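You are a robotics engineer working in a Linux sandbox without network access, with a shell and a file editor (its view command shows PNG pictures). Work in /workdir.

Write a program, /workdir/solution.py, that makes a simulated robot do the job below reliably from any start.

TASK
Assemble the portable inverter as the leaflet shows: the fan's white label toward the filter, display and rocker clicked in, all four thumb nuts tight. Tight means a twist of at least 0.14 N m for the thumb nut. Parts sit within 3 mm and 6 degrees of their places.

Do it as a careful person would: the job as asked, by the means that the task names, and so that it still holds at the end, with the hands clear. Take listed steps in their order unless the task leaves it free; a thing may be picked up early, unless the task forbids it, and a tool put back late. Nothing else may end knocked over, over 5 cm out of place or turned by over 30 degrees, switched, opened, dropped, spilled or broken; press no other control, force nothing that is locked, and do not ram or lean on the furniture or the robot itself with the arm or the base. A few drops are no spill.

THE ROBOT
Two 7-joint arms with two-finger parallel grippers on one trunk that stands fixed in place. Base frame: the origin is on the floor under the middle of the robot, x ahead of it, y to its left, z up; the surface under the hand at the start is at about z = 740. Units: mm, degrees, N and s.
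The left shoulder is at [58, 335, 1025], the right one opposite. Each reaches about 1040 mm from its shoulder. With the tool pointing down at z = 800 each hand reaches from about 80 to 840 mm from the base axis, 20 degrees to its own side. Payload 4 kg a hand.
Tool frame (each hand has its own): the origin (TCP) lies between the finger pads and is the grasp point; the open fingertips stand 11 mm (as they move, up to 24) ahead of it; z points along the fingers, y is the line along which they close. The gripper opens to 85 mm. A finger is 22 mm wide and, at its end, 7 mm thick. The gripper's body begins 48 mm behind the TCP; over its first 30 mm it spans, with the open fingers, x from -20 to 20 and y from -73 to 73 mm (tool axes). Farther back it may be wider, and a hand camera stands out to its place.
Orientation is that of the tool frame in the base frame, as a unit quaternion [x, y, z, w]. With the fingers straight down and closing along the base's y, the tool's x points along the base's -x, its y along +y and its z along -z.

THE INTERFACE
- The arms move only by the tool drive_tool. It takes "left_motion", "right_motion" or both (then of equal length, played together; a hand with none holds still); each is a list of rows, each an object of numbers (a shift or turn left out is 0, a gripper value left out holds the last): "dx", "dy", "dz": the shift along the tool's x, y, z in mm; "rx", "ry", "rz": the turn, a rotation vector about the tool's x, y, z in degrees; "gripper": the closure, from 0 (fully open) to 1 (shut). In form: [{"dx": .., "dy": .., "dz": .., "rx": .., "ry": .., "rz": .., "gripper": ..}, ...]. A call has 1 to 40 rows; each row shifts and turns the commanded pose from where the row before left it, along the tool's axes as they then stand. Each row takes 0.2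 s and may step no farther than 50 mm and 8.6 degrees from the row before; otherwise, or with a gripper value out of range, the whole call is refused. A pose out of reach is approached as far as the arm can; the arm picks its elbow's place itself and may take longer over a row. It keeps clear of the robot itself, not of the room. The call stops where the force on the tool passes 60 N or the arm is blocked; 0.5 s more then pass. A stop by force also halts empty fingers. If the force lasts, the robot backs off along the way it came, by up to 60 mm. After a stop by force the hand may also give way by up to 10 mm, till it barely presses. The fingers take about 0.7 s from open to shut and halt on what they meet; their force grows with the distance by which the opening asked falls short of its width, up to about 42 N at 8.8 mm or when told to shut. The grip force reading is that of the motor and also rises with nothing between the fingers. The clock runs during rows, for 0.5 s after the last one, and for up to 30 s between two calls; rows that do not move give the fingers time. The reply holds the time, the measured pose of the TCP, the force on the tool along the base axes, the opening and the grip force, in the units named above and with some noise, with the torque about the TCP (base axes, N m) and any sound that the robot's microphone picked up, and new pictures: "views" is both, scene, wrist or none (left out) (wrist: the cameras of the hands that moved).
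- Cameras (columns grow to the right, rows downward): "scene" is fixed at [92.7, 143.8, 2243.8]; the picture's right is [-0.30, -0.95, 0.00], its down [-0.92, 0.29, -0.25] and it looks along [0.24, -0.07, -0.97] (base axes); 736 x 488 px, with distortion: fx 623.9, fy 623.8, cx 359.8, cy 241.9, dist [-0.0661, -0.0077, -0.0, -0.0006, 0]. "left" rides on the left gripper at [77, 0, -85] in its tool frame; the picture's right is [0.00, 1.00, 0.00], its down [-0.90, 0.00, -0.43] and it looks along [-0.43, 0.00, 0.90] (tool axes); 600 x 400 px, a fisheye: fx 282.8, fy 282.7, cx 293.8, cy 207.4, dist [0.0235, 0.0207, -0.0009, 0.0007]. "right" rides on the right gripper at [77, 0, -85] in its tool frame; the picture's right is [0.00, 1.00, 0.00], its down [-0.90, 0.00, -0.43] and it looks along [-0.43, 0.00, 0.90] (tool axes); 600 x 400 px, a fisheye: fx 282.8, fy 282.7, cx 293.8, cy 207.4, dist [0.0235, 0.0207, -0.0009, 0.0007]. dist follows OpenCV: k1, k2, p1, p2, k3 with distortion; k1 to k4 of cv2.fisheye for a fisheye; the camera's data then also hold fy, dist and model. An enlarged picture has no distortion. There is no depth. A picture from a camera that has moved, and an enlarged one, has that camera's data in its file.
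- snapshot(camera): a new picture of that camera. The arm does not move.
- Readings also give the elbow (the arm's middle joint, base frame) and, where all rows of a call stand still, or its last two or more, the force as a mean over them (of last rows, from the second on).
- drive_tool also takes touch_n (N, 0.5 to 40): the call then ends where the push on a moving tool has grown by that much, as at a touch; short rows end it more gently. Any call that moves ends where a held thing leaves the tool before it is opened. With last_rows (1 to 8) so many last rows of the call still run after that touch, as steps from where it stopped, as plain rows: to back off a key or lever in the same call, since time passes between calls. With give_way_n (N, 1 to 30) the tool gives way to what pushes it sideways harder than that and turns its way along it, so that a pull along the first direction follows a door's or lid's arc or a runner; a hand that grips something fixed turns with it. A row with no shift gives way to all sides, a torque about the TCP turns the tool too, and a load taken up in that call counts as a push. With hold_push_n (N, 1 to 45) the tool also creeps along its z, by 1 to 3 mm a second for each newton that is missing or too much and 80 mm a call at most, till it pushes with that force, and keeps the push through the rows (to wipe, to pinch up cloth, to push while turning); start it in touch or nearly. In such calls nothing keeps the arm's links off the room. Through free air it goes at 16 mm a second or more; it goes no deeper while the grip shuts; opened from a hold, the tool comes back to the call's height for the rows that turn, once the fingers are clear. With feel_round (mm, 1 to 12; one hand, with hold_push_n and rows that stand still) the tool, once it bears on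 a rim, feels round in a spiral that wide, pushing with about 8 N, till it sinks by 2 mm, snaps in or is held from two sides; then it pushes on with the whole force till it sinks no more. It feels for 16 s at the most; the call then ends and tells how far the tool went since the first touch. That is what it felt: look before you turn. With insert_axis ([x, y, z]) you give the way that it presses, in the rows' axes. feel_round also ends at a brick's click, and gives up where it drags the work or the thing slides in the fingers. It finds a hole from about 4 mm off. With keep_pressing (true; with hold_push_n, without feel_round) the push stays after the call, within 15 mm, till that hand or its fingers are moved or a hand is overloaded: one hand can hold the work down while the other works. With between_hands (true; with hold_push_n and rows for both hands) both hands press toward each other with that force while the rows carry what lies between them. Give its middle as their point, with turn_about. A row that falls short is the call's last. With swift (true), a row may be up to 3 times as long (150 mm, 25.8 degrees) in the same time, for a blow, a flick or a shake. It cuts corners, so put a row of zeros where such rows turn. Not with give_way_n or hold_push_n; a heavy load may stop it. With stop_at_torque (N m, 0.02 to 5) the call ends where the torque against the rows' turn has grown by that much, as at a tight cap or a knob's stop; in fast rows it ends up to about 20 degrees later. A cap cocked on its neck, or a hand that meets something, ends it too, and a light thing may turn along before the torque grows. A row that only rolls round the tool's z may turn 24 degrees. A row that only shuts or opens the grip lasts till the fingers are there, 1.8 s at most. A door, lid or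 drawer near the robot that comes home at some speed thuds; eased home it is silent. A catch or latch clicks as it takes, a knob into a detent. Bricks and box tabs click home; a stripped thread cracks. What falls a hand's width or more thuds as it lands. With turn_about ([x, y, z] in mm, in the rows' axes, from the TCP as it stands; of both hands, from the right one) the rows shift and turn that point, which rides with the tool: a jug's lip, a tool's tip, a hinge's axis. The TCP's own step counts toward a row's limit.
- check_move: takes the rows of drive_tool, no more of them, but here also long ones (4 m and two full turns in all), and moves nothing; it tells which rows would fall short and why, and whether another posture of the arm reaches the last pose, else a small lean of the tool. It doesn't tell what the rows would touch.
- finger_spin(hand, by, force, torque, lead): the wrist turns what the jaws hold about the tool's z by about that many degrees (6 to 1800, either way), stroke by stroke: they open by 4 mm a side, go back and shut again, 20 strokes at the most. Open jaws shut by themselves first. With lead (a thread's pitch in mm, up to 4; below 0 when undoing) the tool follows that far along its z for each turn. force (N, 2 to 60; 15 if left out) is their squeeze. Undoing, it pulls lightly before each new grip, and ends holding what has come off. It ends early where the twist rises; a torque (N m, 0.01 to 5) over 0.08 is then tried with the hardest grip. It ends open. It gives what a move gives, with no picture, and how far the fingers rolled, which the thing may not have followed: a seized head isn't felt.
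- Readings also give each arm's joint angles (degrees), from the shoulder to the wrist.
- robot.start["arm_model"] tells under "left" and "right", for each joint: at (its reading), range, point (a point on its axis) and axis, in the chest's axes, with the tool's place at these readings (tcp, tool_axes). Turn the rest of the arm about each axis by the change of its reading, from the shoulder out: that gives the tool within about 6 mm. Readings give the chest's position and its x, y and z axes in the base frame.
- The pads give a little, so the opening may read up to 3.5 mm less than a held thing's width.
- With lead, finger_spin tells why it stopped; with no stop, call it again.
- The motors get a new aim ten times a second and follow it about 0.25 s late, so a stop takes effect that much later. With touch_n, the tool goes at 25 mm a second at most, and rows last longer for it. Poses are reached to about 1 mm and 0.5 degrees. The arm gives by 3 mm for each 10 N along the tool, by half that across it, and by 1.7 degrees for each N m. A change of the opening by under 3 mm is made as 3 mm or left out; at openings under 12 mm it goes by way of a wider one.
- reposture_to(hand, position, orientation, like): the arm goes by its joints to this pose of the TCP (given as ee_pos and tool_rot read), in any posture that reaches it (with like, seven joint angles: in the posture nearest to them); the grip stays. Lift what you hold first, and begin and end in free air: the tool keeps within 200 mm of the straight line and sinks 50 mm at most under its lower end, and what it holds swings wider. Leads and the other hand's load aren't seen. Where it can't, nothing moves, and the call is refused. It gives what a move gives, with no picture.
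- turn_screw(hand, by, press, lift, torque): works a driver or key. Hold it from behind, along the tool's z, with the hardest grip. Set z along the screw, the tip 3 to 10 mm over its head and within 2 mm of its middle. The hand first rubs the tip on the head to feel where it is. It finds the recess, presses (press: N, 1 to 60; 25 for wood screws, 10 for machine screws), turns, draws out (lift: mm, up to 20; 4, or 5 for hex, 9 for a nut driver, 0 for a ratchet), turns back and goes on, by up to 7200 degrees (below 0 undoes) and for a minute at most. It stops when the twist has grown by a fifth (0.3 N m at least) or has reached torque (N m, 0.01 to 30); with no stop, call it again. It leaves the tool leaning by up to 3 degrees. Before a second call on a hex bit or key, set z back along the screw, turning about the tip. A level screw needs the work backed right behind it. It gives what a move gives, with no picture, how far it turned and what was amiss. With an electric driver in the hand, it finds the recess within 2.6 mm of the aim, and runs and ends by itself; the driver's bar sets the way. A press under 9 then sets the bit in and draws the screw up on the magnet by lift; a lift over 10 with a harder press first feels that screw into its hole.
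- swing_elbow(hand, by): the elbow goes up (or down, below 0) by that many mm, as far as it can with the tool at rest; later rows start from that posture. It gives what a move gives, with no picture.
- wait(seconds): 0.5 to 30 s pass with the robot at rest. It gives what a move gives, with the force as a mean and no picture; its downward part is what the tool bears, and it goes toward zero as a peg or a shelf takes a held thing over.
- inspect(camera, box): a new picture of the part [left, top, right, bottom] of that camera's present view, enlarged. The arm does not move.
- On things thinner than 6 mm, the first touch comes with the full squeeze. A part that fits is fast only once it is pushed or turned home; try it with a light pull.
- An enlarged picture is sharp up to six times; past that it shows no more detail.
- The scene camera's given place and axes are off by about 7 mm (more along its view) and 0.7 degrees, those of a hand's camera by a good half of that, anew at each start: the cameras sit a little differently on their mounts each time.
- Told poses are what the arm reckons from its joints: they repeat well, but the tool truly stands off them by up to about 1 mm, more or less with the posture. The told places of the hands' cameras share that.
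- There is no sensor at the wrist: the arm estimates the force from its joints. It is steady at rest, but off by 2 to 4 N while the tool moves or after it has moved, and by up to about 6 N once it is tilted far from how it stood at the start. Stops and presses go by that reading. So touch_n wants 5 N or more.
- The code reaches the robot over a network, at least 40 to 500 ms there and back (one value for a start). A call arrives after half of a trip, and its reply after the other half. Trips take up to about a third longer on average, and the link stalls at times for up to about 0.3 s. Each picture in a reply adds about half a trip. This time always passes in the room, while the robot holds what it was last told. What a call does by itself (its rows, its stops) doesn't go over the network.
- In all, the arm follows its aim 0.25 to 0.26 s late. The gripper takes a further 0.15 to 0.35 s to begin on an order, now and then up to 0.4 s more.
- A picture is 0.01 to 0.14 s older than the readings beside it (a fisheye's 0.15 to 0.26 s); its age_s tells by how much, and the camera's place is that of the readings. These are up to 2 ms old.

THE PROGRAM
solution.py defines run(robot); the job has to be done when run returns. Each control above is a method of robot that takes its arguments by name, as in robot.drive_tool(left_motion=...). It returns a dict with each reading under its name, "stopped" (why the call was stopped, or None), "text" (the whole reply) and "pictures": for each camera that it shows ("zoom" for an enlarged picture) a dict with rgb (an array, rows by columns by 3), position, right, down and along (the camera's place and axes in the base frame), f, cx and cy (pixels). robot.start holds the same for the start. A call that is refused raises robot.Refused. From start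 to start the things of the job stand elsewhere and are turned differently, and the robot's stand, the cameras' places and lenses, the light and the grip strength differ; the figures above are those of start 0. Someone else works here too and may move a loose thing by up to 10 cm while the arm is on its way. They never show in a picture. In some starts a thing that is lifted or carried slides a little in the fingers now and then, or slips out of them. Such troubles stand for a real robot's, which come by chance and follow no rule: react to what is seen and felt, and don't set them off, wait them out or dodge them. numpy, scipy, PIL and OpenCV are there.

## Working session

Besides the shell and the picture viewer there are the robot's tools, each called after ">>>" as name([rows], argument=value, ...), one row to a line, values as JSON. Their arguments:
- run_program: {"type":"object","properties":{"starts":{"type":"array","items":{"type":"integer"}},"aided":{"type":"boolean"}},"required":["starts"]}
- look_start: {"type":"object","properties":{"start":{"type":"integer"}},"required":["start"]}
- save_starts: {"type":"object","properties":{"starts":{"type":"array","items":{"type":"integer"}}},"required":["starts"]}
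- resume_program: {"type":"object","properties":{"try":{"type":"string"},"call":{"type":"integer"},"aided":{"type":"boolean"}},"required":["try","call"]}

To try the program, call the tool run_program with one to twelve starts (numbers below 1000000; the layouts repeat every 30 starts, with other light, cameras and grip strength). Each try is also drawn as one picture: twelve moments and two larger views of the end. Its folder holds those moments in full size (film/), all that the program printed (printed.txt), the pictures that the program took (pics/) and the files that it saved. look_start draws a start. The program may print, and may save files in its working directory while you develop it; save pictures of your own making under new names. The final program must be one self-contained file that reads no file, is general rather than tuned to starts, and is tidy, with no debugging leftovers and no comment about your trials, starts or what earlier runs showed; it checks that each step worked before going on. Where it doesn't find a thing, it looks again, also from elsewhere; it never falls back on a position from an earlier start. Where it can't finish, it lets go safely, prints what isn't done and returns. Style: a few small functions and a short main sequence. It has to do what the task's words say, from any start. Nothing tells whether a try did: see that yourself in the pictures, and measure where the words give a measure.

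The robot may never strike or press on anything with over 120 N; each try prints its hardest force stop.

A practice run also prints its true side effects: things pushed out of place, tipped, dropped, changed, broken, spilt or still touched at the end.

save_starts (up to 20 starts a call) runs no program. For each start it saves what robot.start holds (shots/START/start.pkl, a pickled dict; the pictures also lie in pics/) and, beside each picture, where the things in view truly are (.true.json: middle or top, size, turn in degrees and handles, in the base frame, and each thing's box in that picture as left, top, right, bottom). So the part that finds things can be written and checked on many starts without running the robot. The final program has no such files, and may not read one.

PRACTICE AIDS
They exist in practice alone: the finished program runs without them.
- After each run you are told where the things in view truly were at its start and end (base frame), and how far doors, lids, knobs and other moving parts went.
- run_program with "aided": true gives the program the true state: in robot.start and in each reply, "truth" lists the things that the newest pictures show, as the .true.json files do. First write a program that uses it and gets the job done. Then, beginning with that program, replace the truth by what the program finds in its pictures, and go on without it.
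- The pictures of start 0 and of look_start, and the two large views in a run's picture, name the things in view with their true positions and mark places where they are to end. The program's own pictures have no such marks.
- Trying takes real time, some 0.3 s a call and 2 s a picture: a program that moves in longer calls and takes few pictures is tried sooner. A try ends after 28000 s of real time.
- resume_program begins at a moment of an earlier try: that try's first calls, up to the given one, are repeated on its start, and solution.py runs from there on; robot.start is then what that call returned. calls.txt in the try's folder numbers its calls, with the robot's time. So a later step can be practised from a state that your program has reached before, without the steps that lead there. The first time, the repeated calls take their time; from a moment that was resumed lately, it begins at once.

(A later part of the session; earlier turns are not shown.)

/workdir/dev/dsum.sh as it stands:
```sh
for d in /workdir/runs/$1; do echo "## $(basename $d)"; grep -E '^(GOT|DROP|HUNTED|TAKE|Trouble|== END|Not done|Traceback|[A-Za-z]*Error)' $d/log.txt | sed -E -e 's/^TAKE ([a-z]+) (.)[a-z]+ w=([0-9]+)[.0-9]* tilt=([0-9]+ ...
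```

>>> run_program(starts=[271,275,283,292])

```text
start 271: the program ran to its end; ended at 1819 s after 591 calls; force stops 0; side effects: none; picture: runs/035_start271/film.png
truly, at the start (base frame, mm): inverter chassis middle [645.0, -20.0, 786.0], turned 83.0 degrees; board rail middle [539.0, -79.0, 749.0], turned -86.0 degrees; board rail middle [472.0, -12.0, 749.0], turned -88.0 degrees; tested circuit board middle [468.0, 280.0, 764.0], turned -1.0 degrees; case fan middle [520.0, -237.0, 770.0], turned -75.0 degrees; air filter middle [637.0, -277.0, 777.0], turned -94.0 degrees; louvred end plate middle [722.0, -271.0, 755.0], turned -4.0 degrees; outlet end plate middle [640.0, -225.0, 785.0], turned -94.0 degrees; inverter cover middle [657.0, 312.0, 795.0], turned 117.0 degrees; thumb nut middle [586.0, -509.0, 746.0], turned -3.0 degrees; thumb nut middle [721.0, -440.0, 746.0], turned -48.0 degrees; thumb nut middle [512.0, -477.0, 746.0], turned -74.0 degrees; thumb nut middle [517.0, -404.0, 746.0], turned 130.0 degrees; display module middle [527.0, -546.0, 749.0], turned -8.0 degrees; power rocker middle [501.0, -321.0, 751.0], turned -120.0 degrees; plate stand middle [637.0, -277.0, 758.0], turned -94.0 degrees
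truly, at the end (base frame, mm): inverter chassis middle [645.0, -20.0, 786.0], turned 83.0 degrees; board rail middle [411.0, 12.0, 751.0], turned 41.0 degrees; board rail middle [472.0, -12.0, 749.0], turned -88.0 degrees; tested circuit board middle [468.0, 280.0, 764.0], turned -1.0 degrees; case fan middle [520.0, -237.0, 770.0], turned -75.0 degrees; air filter middle [637.0, -277.0, 777.0], turned -94.0 degrees; louvred end plate middle [722.0, -271.0, 755.0], turned -4.0 degrees; outlet end plate middle [640.0, -225.0, 785.0], turned -94.0 degrees; inverter cover middle [657.0, 312.0, 795.0], turned 117.0 degrees; thumb nut middle [586.0, -509.0, 746.0], turned -3.0 degrees; thumb nut middle [721.0, -440.0, 746.0], turned -48.0 degrees; thumb nut middle [512.0, -477.0, 746.0], turned -74.0 degrees; thumb nut middle [517.0, -404.0, 746.0], turned 130.0 degrees; display module middle [527.0, -546.0, 749.0], turned -8.0 degrees; power rocker middle [501.0, -321.0, 751.0], turned -120.0 degrees; plate stand middle [637.0, -277.0, 758.0], turned -94.0 degrees

start 275: the program ran to its end; ended at 6137 s after 2245 calls; force stops 0; side effects: iv rail on the floor; picture: runs/035_start275/film.png
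truly, at the start (base frame, mm): inverter chassis middle [627.0, 85.0, 786.0], turned -73.0 degrees; board rail middle [484.0, 108.0, 749.0], turned -101.0 degrees; board rail middle [397.0, 152.0, 749.0], turned -89.0 degrees; tested circuit board middle [457.0, 311.0, 764.0], turned -93.0 degrees; case fan middle [474.0, -95.0, 770.0], turned -96.0 degrees; air filter middle [633.0, -158.0, 777.0], turned -90.0 degrees; louvred end plate middle [500.0, -224.0, 750.0], turned -161.0 degrees; outlet end plate middle [633.0, -107.0, 785.0], turned -90.0 degrees; inverter cover middle [625.0, 515.0, 795.0], turned 59.0 degrees; thumb nut middle [620.0, -376.0, 746.0], turned 84.0 degrees; thumb nut middle [419.0, -242.0, 746.0], turned -149.0 degrees; thumb nut middle [722.0, -102.0, 746.0], turned -55.0 degrees; thumb nut middle [492.0, -406.0, 746.0], turned 92.0 degrees; display module middle [483.0, -18.0, 749.0], turned -167.0 degrees; power rocker middle [414.0, -31.0, 751.0], turned 68.0 degrees; plate stand middle [633.0, -158.0, 758.0], turned -90.0 degrees
truly, at the end (base frame, mm): inverter chassis middle [390.0, -191.0, 793.0], turned 106.0 degrees; board rail middle [407.0, -138.0, 8.0], turned 5.0 degrees; board rail middle [435.0, -188.0, 770.0], turned -74.0 degrees; tested circuit board middle [387.0, -199.0, 783.0], turned 16.0 degrees; case fan middle [366.0, -98.0, 777.0], turned 0.0 degrees; air filter middle [362.0, -81.0, 777.0], turned 105.0 degrees; louvred end plate middle [457.0, 80.0, 744.0], turned -41.0 degrees; outlet end plate middle [423.0, -308.0, 797.0], turned 106.0 degrees; inverter cover middle [625.0, 515.0, 795.0], turned 59.0 degrees; thumb nut middle [620.0, -376.0, 746.0], turned 84.0 degrees; thumb nut middle [417.0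, -239.0, 748.0], turned -144.0 degrees; thumb nut middle [722.0, -102.0, 746.0], turned -55.0 degrees; thumb nut middle [492.0, -406.0, 746.0], turned 92.0 degrees; display module middle [483.0, -20.0, 749.0], turned -173.0 degrees; power rocker middle [414.0, -31.0, 751.0], turned 69.0 degrees; plate stand middle [633.0, -159.0, 758.0], turned -90.0 degrees
lution.py", line 46, in apply
    return np.asarray(points, float) @ pose[:3, :3].T + pose[:3, 3]
                                       ~~~~^^^^^^^^
TypeError: 'NoneType' object is not subscriptable

start 283: the program ran to its end; ended at 2902 s after 1215 calls; force stops 0; side effects: iv fan on the floor; picture: runs/035_start283/film.png
truly, at the start (base frame, mm): inverter chassis middle [632.0, 148.0, 786.0], turned -93.0 degrees; board rail middle [502.0, 121.0, 749.0], turned -91.0 degrees; board rail middle [453.0, 109.0, 749.0], turned 96.0 degrees; tested circuit board middle [509.0, 439.0, 764.0], turned -177.0 degrees; case fan middle [535.0, -93.0, 770.0], turned -58.0 degrees; air filter middle [687.0, -155.0, 777.0], turned -66.0 degrees; louvred end plate middle [729.0, -248.0, 755.0], turned -66.0 degrees; outlet end plate middle [666.0, -108.0, 785.0], turned -66.0 degrees; inverter cover middle [723.0, 470.0, 795.0], turned 34.0 degrees; thumb nut middle [653.0, -20.0, 746.0], turned -16.0 degrees; thumb nut middle [497.0, -24.0, 746.0], turned -80.0 degrees; thumb nut middle [737.0, 103.0, 746.0], turned -176.0 degrees; thumb nut middle [452.0, -267.0, 746.0], turned 24.0 degrees; display module middle [463.0, -147.0, 749.0], turned 95.0 degrees; power rocker middle [583.0, -309.0, 751.0], turned 64.0 degrees; plate stand middle [687.0, -155.0, 758.0], turned -66.0 degrees
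truly, at the end (base frame, mm): inverter chassis middle [632.0, 148.0, 786.0], turned -93.0 degrees; board rail middle [502.0, 121.0, 749.0], turned -90.0 degrees; board rail middle [593.0, 158.0, 755.0], turned 87.0 degrees; tested circuit board middle [509.0, 439.0, 764.0], turned -177.0 degrees; case fan middle [319.0, 306.0, 10.0], turned 40.0 degrees; air filter middle [687.0, -155.0, 777.0], turned -66.0 degrees; louvred end plate middle [729.0, -248.0, 755.0], turned -66.0 degrees; outlet end plate middle [666.0, -108.0, 785.0], turned -66.0 degrees; inverter cover middle [723.0, 470.0, 795.0], turned 34.0 degrees; thumb nut middle [653.0, -20.0, 746.0], turned -16.0 degrees; thumb nut middle [497.0, -24.0, 746.0], turned -80.0 degrees; thumb nut middle [737.0, 103.0, 746.0], turned -176.0 degrees; thumb nut middle [452.0, -267.0, 746.0], turned 24.0 degrees; display module middle [463.0, -148.0, 749.0], turned 95.0 degrees; power rocker middle [583.0, -309.0, 751.0], turned 64.0 degrees; plate stand middle [687.0, -155.0, 758.0], turned -66.0 degrees

start 292: the program ran to its end; ended at 10010 s after 3771 calls; force stops 0; side effects: iv fan on the floor; picture: runs/035_start292/film.png
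truly, at the start (base frame, mm): inverter chassis middle [694.0, 166.0, 786.0], turned -75.0 degrees; board rail middle [555.0, 152.0, 749.0], turned -101.0 degrees; board rail middle [475.0, 90.0, 749.0], turned -83.0 degrees; tested circuit board middle [518.0, 401.0, 764.0], turned -171.0 degrees; case fan middle [517.0, -112.0, 770.0], turned -100.0 degrees; air filter middle [694.0, -125.0, 777.0], turned -90.0 degrees; louvred end plate middle [534.0, -376.0, 750.0], turned -148.0 degrees; outlet end plate middle [694.0, -74.0, 785.0], turned -90.0 degrees; inverter cover middle [739.0, 495.0, 795.0], turned -96.0 degrees; thumb nut middle [595.0, -100.0, 746.0], turned 72.0 degrees; thumb nut middle [534.0, -169.0, 746.0], turned 92.0 degrees; thumb nut middle [610.0, -252.0, 746.0], turned 143.0 degrees; thumb nut middle [603.0, -200.0, 746.0], turned -114.0 degrees; display module middle [668.0, -338.0, 749.0], turned 170.0 degrees; power rocker middle [788.0, -51.0, 751.0], turned 131.0 degrees; plate stand middle [694.0, -125.0, 758.0], turned -90.0 degrees
truly, at the end (base frame, mm): inverter chassis middle [659.0, 178.0, 786.0], turned -91.0 degrees; board rail middle [699.0, 185.0, 755.0], turned -91.0 degrees; board rail middle [620.0, 187.0, 755.0], turned 89.0 degrees; tested circuit board middle [660.0, 186.0, 778.0], turned 179.0 degrees; case fan middle [272.0, 23.0, 10.0], turned -99.0 degrees; air filter middle [657.0, 67.0, 776.0], turned 89.0 degrees; louvred end plate middle [657.0, 50.0, 784.0], turned -91.0 degrees; outlet end plate middle [662.0, 294.0, 784.0], turned -91.0 degrees; inverter cover middle [660.0, 178.0, 801.0], turned -91.0 degrees; thumb nut middle [595.0, -100.0, 746.0], turned 72.0 degrees; thumb nut middle [516.0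, 15.0, 751.0], turned -180.0 degrees; thumb nut middle [706.0, 58.0, 830.0], turned -128.0 degrees; thumb nut middle [603.0, -200.0, 746.0], turned -114.0 degrees; display module middle [661.0, 258.0, 823.0], turned -91.0 degrees; power rocker middle [658.0, 98.0, 824.0], turned -91.0 degrees; plate stand middle [694.0, -126.0, 758.0], turned -90.0 degrees
```

```bash
cd /workdir && sh dev/dsum.sh '035*' | sed -E 's/(H [a-z]+ None )+/H-none /g; s/(H-none ![a-z ]+ is not in sight )+/NOSIGHT /g; s/GOT [a-z]+ [0-9.]+ [0-9.]+/ok/g' | cut -c1-900
```

```text
## 035_start271
rail[r16 t0] ok 
 DROP rail 70 GOT dragtest H rail [838,-129,748.],[0,1,0.] !the rail is not where it should be H rail [847,-114,748.],[0,-1,0.] !the rail is not where it should be H rail [847,-114,748.],[0,-1,0.] !the rail is not where it should be H rail [839,-101,755.],[-0.02,-0.88,0.47] rail[l17 t31] !something is in the way of the rail H rail [847,-116,749.],[-0.  ,-0.89,0.46] !the rail is not where it should be H rail [844,-106,748.],[-0.  ,0.93,-0.37] rail[r17 t14 l-8] !the rail is not where it should be !GAVE UP rail[r17 t20 l-8] !the rail is not where it should be H rail [843,-101,753.],[-0.01,-0.88,0.48] !the rail is not where it should be H rail [851,-114,748.],[0,-1,0.] !the rail is not where it should be H rail [849,-115,748.],[0.01,0.81,0.59] !the rail is not where it should be H rail [841,-103,748.],[0,1,0.] !the rail is not where it should be !the rail is not where it should be H rail [84
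## 035_start275
rail[l16 t0] ok 
 DROP rail 96 GOT dragtest H rail [481,135,749.],[0,0,1.] !the rail had to be drawn out H rail [482,135,749.],[0,0,1.] rail[l16 t0] ok rail[l16 t0] ok 
 DROP rail 118 H rail [437,78,748.],[-0.  ,-1.  ,-0.01] rail[r17 t0] ok fan[r20 t0] ok 
 DROP fan 134 GOT dragtest H fan [480,16,762.],[0.94,-0.13,-0.3 ] !the fan had to be drawn out H fan [480,17,762.],[0.95,-0.13,-0.3 ] H display [484,-20,750.],[0,0,1.] fan[l60 t48] fan[l20 t0] ok 
 DROP fan 90 H fan [524,103,753.],[-0.99,0.01,-0.1 ] fan[r60 t36] fan[l20 t0] filter[r3 t0] ok 
 DROP filter 71 H filter [492,27,742.],[-1,0,0.] filter[l60 t0] !the chassis is not where it should be H-none H louvre [522,-217,734.],[-1.  ,-0.01,0.07] H-none H louvre [500,-225,737.],[-0.98,-0.04,0.18] NOSIGHT H-none H chassis [406,-220,795.],[-0.08,-0.13,0.99] H louvre [501,-225,751.],[1.  ,-0.01,0.01] H nut [772,385,750.],[-0,1,0.] filter[l3 t9] !the filter is not where it should be H filter [510,43,742.],[-1,0,0.] filter[r60 t0] !the chassis is not where it should be H chassis [398,-197,790.],[-0.01,-0.08,1.  ] H nut [432,12,746.],[-0,-0,1.] board[l51 t30] board[r51 t5] board[r51 t5] board[r51 t5] !the board does not sit in its place H nut [337,-179,757.],[0.  ,0.81,-0.58] board[r51 t5] outlet[r2 t0] ok 
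 DROP outlet 79 H outlet [470,114,748.],[-1.  ,-0.01,-0.01] H nut [383,-50,750.],[-0,-1,0.] outlet[l75 t15] louvre[r58 t29] ok 
 DROP louvre 107 GOT dragtest H chassis [398,-184,803.],[-0.07,-0.16,0.98] H louvre [449,76,744.],[-0.95,-0.  ,0.31] H nut [425,30,746.],[0,-0,1.] !the louvre had to be drawn out H-none H louvre [457,79,745.],[-0.95,-0.  ,0.31] NOSIGHT H-none H nut [773,380,750.],[0,-1,-0.] H-none H nut [776,375,750.],[0,-1,-0.] !the chassis is not in sight H-none H rocker [415,-31,751.],[0,0,1.] !the chassis is not in sight H-none H rocker [415,-32,751.],[0,0,1.] !the chassis is not in sight H-none H rocker [415,-32,751.],[0,0,1.] !the chassis is not in sight !GAVE UP Traceback most recent call last: TypeError: 'NoneType' object is not subscriptable == END call=2236 t=6136.6 real=6423 cpu=1860 
## 035_start283
rail[l16 t0] ok 
 DROP rail 47 GOT dragtest H rail [458,70,748.],[0,1,0.] !the rail had to be drawn out H rail [458,70,747.],[-0.  ,-0.1 ,-0.99] rail[r16 t6] !something is in the way of the rail H rail [458,70,748.],[-0.01,-0.1 ,-1.  ] rail[r16 t6] !the rail is not where it should be rail[r16 t0] !it found no way there; nothing moved rail[r16 t0] !it found no way there; nothing moved rail[r16 t0] !it found no way there; nothing moved !GAVE UP rail[r16 t0] !the rail is not where it should be rail[r16 t0] !the fingers did not close on the rail rail[r16 t0] !the rail slipped from the fingers H rail [447,1,748.],[0,1,0.] rail[r17 t0] ok 
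 DROP rail 110 GOT dragtest H rail [465,72,748.],[0,-1,0.] !no hand gets at the rail rail[r17 t0] ok fan[l20 t0] ok 
 DROP fan 89 GOT dragtest H fan [427,-122,760.],[0.93,0.01,0.37] !the fan had to be drawn out H fan [427,-123,759.],[0.93,-0.01,0.36] fan[r60 t39] fan[l20 t0] ok 
 DROP fan 113 GOT dragtest NOSIGHT H-none H fan [682,418,788.],[-0.73,0.59,-0.34] !no hand gets at the fan H fan [682,419,789.],[-0.77,0.54,-0.34] !no hand gets at the fan H fan [681,419,790.],[-0.78,0.53,-0.34] !no hand gets at the fan H fan [681,419,789.],[-0.78,0.51,-0.35] !no hand gets at the fan !GAVE UP == END call=1197 t=2902.1 real=2671 cpu=627 
## 035_start292
rail[l16 t0] ok 
 DROP rail 95 H rail [538,99,758.],[-0.11,0.02,0.99] rail[l16 t7] ok rail[l16 t0] ok 
 DROP rail 90 H rail [521,135,751.],[-0.02,-0.93,-0.36] rail[r17 t18 l-8] rail[l17 t12] ok fan[r20 t15] ok 
 DROP fan 137 NOSIGHT H-none H board [518,401,764.],[0,0,1.] NOSIGHT H-none H board [518,401,764.],[0,0,1.] NOSIGHT H-none H board [518,401,764.],[0,0,1.] NOSIGHT !GAVE UP filter[r3 t15] ok 
 DROP filter 136 GOT dragtest H filter [537,-114,742.],[-1,0,0.] H-none !the filter had to be drawn out H filter [536,-111,742.],[-1,0,0.] H-none filter[r60 t0] board[l51 t0] outlet[l2 t15] ok 
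 DROP outlet 133 GOT dragtest H outlet [506,13,748.],[-1.  ,-0.01,-0.01] H-none !the outlet had to be drawn out H outlet [507,13,748.],[-1.  ,-0.01,-0.01] H-none outlet[r75 t15] louvre[r14 t1] louvre[r58 t30] ok 
 DROP louvre 153 GOT dragtest H louvre [661,-65,764.],[-0.83,-0.02,-0.56] H-none !the louvre had to be drawn out NOSIGHT H louvre [657,-51,765.],[-0.86,-0.18,-0.49] H-none louvre[r2 t56] !the louvre is not where it should be H-none H louvre [665,-41,773.],[0.84,0.11,-0.52] H-none louvre[l58 t6] louvre[r58 t30] cover[l15 t0] display[r45 t0] display[l31 t0] ok 
 DROP display 107 H chassis [659,173,796.],[-0.  ,0.01,1.  ] H-none H display [570,6,750.],[0,0,1.] H chassis [660,174,797.],[0,0,1.] H-none display[l31 t4 l4] ok 
 DROP display 50 GOT dragtest H chassis [659,175,797.],[0,0,1.] H-none H display [577,-9,750.],[0,0,1.] H chassis [660,174,797.],[0,0,1.] H-none !the display had to be drawn out H chassis [660,174,797.],[0,0,1.] H-none H display [575,-10,750.],[0,0,1.] H chassis [660,175,797.],[0,0,1.] H-none display[l31 t0] ok 
 DROP display 85 H chassis [660,174,797.],[0,0,1.] H-none H display [573,-16,750.],[0,0,1.] H chassis [660,175,797.],[0,0,1.] H-none display[l31 t0] rocker[r24 t15] rocker[l31 t0] ok !toss the left arm falls short H-none nut[r22 t0] nut[l22 t0] ok !toss the left arm falls short H-none ok nut[r22 t0] nut[l22 t0] ok 
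 DROP nut 97 GOT dragtest H-none H nut [502,-18,746.],[0,0,1.] H-none !the nut lies another way than it seemed H-none nut[l22 t45] nut[r22 t45] !the nut is not where it should be H-none H nut [516,15,750.],[-0,1,0.] H-none nut[r22 t45] !the nut is not where it should be H-none H nut [516,15,750.],[-0,1,0.] H-none nut[r22 t45] !the nut is not where it should be H-none H nut [516,15,750.],[-0,1,0.] H-none nut[r22 t45] !the nut is not where it should be H-none H nut [516,16,750.],[-0,1,0.] H-none nut[r22 t45] !the nut is not where it should be !GAVE UP == END call=3769 t=10010.0 real=9300 cpu=3289 
```

```bash
cd /workdir && ls && wc -l src/* && ls runs 2>/dev/null | tail -20
```

```text
__pycache__
build.sh
dev
pics
runs
shots
solution.py
src
start0
   176 src/a_geometry.py
   263 src/b_models.py
   233 src/c_edges.py
   238 src/d_find.py
   163 src/e_arm.py
   321 src/f_bench.py
   222 src/g_plan.py
   200 src/h_steps.py
   284 src/i_job.py
  2100 total
030_start231
030_start236
030_start240
030_start241
031_start227
032_start216
033_start242
033_start243
033_start244
033_start245
033_start248
033_start249
034_start270
034_start274
034_start279
034_start286
035_start271
035_start275
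035_start283
035_start292
```

```bash
cd /workdir && cat build.sh dev/toss.py dev/fast.py dev/lg.sh dev/dsum.sh
```

```text
#!/bin/sh
# ./build.sh dev|final
cd /workdir
if [ "$1" = final ]; then cat src/*.py | grep -v '#DEV' > solution.py; else cat src/*.py dev/hook.py $2 > solution.py; fi
python -m py_compile solution.py && wc -l solution.py

# practice only: lets parts fall over the open table again and again, and fetches them each time
TOSSES=dict(rail=1,fan=2,filter=1,outlet=1,louvre=1,display=3,rocker=1,nut=1)
def toss(b,arm,rng):
    thing=arm.load
    for _ in range(100):
        poses=[p for ps in itertools.islice(free_spots(b,thing,thing.shape.rests[0]),4) for p in ps]
        c=apply(poses[rng.integers(len(poses))],thing.shape.middle) if poses else np.array([*MIDDLE,750])
        tool=turn(*rng.normal(size=2)*22,0)@turn(z=rng.uniform(0,360))@DOWN
        tool=shift(*(c-apply(tool@arm.hold,thing.shape.middle)))@tool
        low=min(apply(body,shape.corners)[:,2].min() for body,shape in arm.bodies(tool))
        tool=shift(z=TABLE_Z+rng.uniform(25,110)-low)@tool
        if arm.strain(tool,b.raised(arm,tool))<3 and min(gap(*body,b.pairs(thing)+b.room) for z in (0,40,80) for body in arm.bodies(shift(z=z)@tool))>8: break
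    else: tool=arm.aim
    b.travel(arm,tool); arm.move_to(tool)
    print('DROP',thing.name,round(thing.centre[2]-TABLE_Z),thing.centre); arm.load=None; thing.lose(); arm.open_to(arm.opening+9); stand_clear(b)
def recover(b,thing,seat,look):
    if look: look.clear(); b.survey()
    give=fetch(b,thing,seat.goals(b.chassis,thing.shape),**seat.limits); arm=give.arm
    b.rise(arm); measure_load(b,arm,[arm.view(thing.centre,thing.shape.radius+30)])
    print('GOT',thing.name,'%.1f %.1f'%apart(arm.hold,inverse(arm.grip.pose)))
    if not hold_suits(b,arm,seat,inverse(b.chassis.pose)@shift(z=-seat.short)@give.pose): set_aside(b,arm); raise Trouble('unsuited')
def run(robot):
    out=sys.stdout; sys.stdout=open('log.txt','w',buffering=1); os.makedirs('ov',exist_ok=True); Dev.t0=time.time(); cv2.setNumThreads(1)
    seed=int(abs(robot.start['left_ee_pos'][0]*10+robot.start['right_ee_pos'][2]*1000)); rng=np.random.default_rng(seed)
    try:
        b=Bench(Spy(robot)); persist(b,lambda:None); bad=0
        for seat in SEATS[:12]:
            thing=b.named(seat.name)[0]; look=[]; ok=True
            if seat.name=='display' and seed%2:
                global UPRIGHT_REACH
                keep=UPRIGHT_REACH; UPRIGHT_REACH=stud_reach(b,b.chassis.pose)-8; print('DRAWTEST',b.chassis.centre); persist(b,lambda:draw_near(b),1); print('DRAWN',b.chassis.centre); UPRIGHT_REACH=keep
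            persist(b,lambda:draw_near(b),2)
            for _ in range(TOSSES.get(seat.name,0)):
                ok=persist(b,lambda:recover(b,thing,seat,look),5)
                if not ok: break
                try: toss(b,b.holder(thing),rng)
                except Trouble as t: print('Trouble: toss',t); stand_clear(b)
                look=[1]
                if not b.holder(thing) and rng.random()<0.25: print('GOT dragtest'); persist(b,lambda:(b.survey(),thing.pose is None or drag_out(b,thing)),1)
            def last():
                if look or thing.pose is None: look.clear(); b.survey()
                recover(b,thing,seat,look) if seat.name in('nut','rail') else 0; mount(b,seat)
            if not persist(b,last,5): print('Trouble: GAVE UP'); bad+=1
            for arm in b.arms:
                if arm.load: persist(b,lambda:arm.load and set_aside(b,arm),2)
            if bad>1: break
        stand_clear(b)
    except Exception: traceback.print_exc(file=sys.stdout); print(traceback.format_exc()[-200:],file=out)
    print(f'== END call={Dev.n} t={Dev.t} real={time.time()-Dev.t0:.0f} cpu={time.process_time():.0f}')

# nuts are only started
def screw_down(arm,h):
    arm.load=None; arm.call("finger_spin", hand=arm.side, by=170, lead=0.8, torque=TWIST)
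@wrap(None,'seat_error')
def _(old,b,arm,thing,place):
    e=old(b,arm,thing,place); return (e[0],e[1]-5*(thing.name=='nut'))
#!/bin/sh
# lg.sh RUN 'start pattern' ['end pattern'] : compact log; ALL=1 keeps plain moves
f=$(ls -d /workdir/runs/$1 | head -1)/log.txt
awk "/$2/,/${3:-NEVERMATCH}/" $f | grep -v '^   ' | grep -v '^  File' | grep -v 'FIT side_view' | { [ -n "$ALL" ] && cat || grep -v '^  #.* drive_ . [0-9]*  p=.*op=[0-9.]*/[0-9.]*   $'; } | sed -e "s/, 'insert_axis': \[[^]]*\]//" -e 's/; the commanded pose.*//' -e "s/{'touch_n': \([0-9.]*\)}/T\1/" -e 's/np.float64//g' -e 's/\(\.[0-9][0-9]\)[0-9]*/\1/g' -e 's/  */ /g' | cut -c1-${W:-220}
for d in /workdir/runs/$1; do echo "## $(basename $d)"; grep -E '^(GOT|DROP|HUNTED|TAKE|Trouble|== END|Not done|Traceback|[A-Za-z]*Error)' $d/log.txt | sed -E -e 's/^TAKE ([a-z]+) (.)[a-z]+ w=([0-9]+)[.0-9]* tilt=([0-9]+) cost=[0-9.]+ lean=(-?[0-9]+).*/\1[\2\3 t\4 l\5]/' -e 's/ l0\]/]/' -e 's/array//g' -e 's/^DROP ([a-z]+) ([0-9.]+).*/\n DROP \1 \2/' -e '/was let fall/d' -e 's/HUNTED/H/' -e 's/Trouble: /!/' -e 's/[()]//g' -e 's/\.,/,/g' -e 's/, +/,/g' -e 's/\[ +/[/g' | tr '\n' ' ' | sed 's/  DROP/\n DROP/g'; echo; done
```

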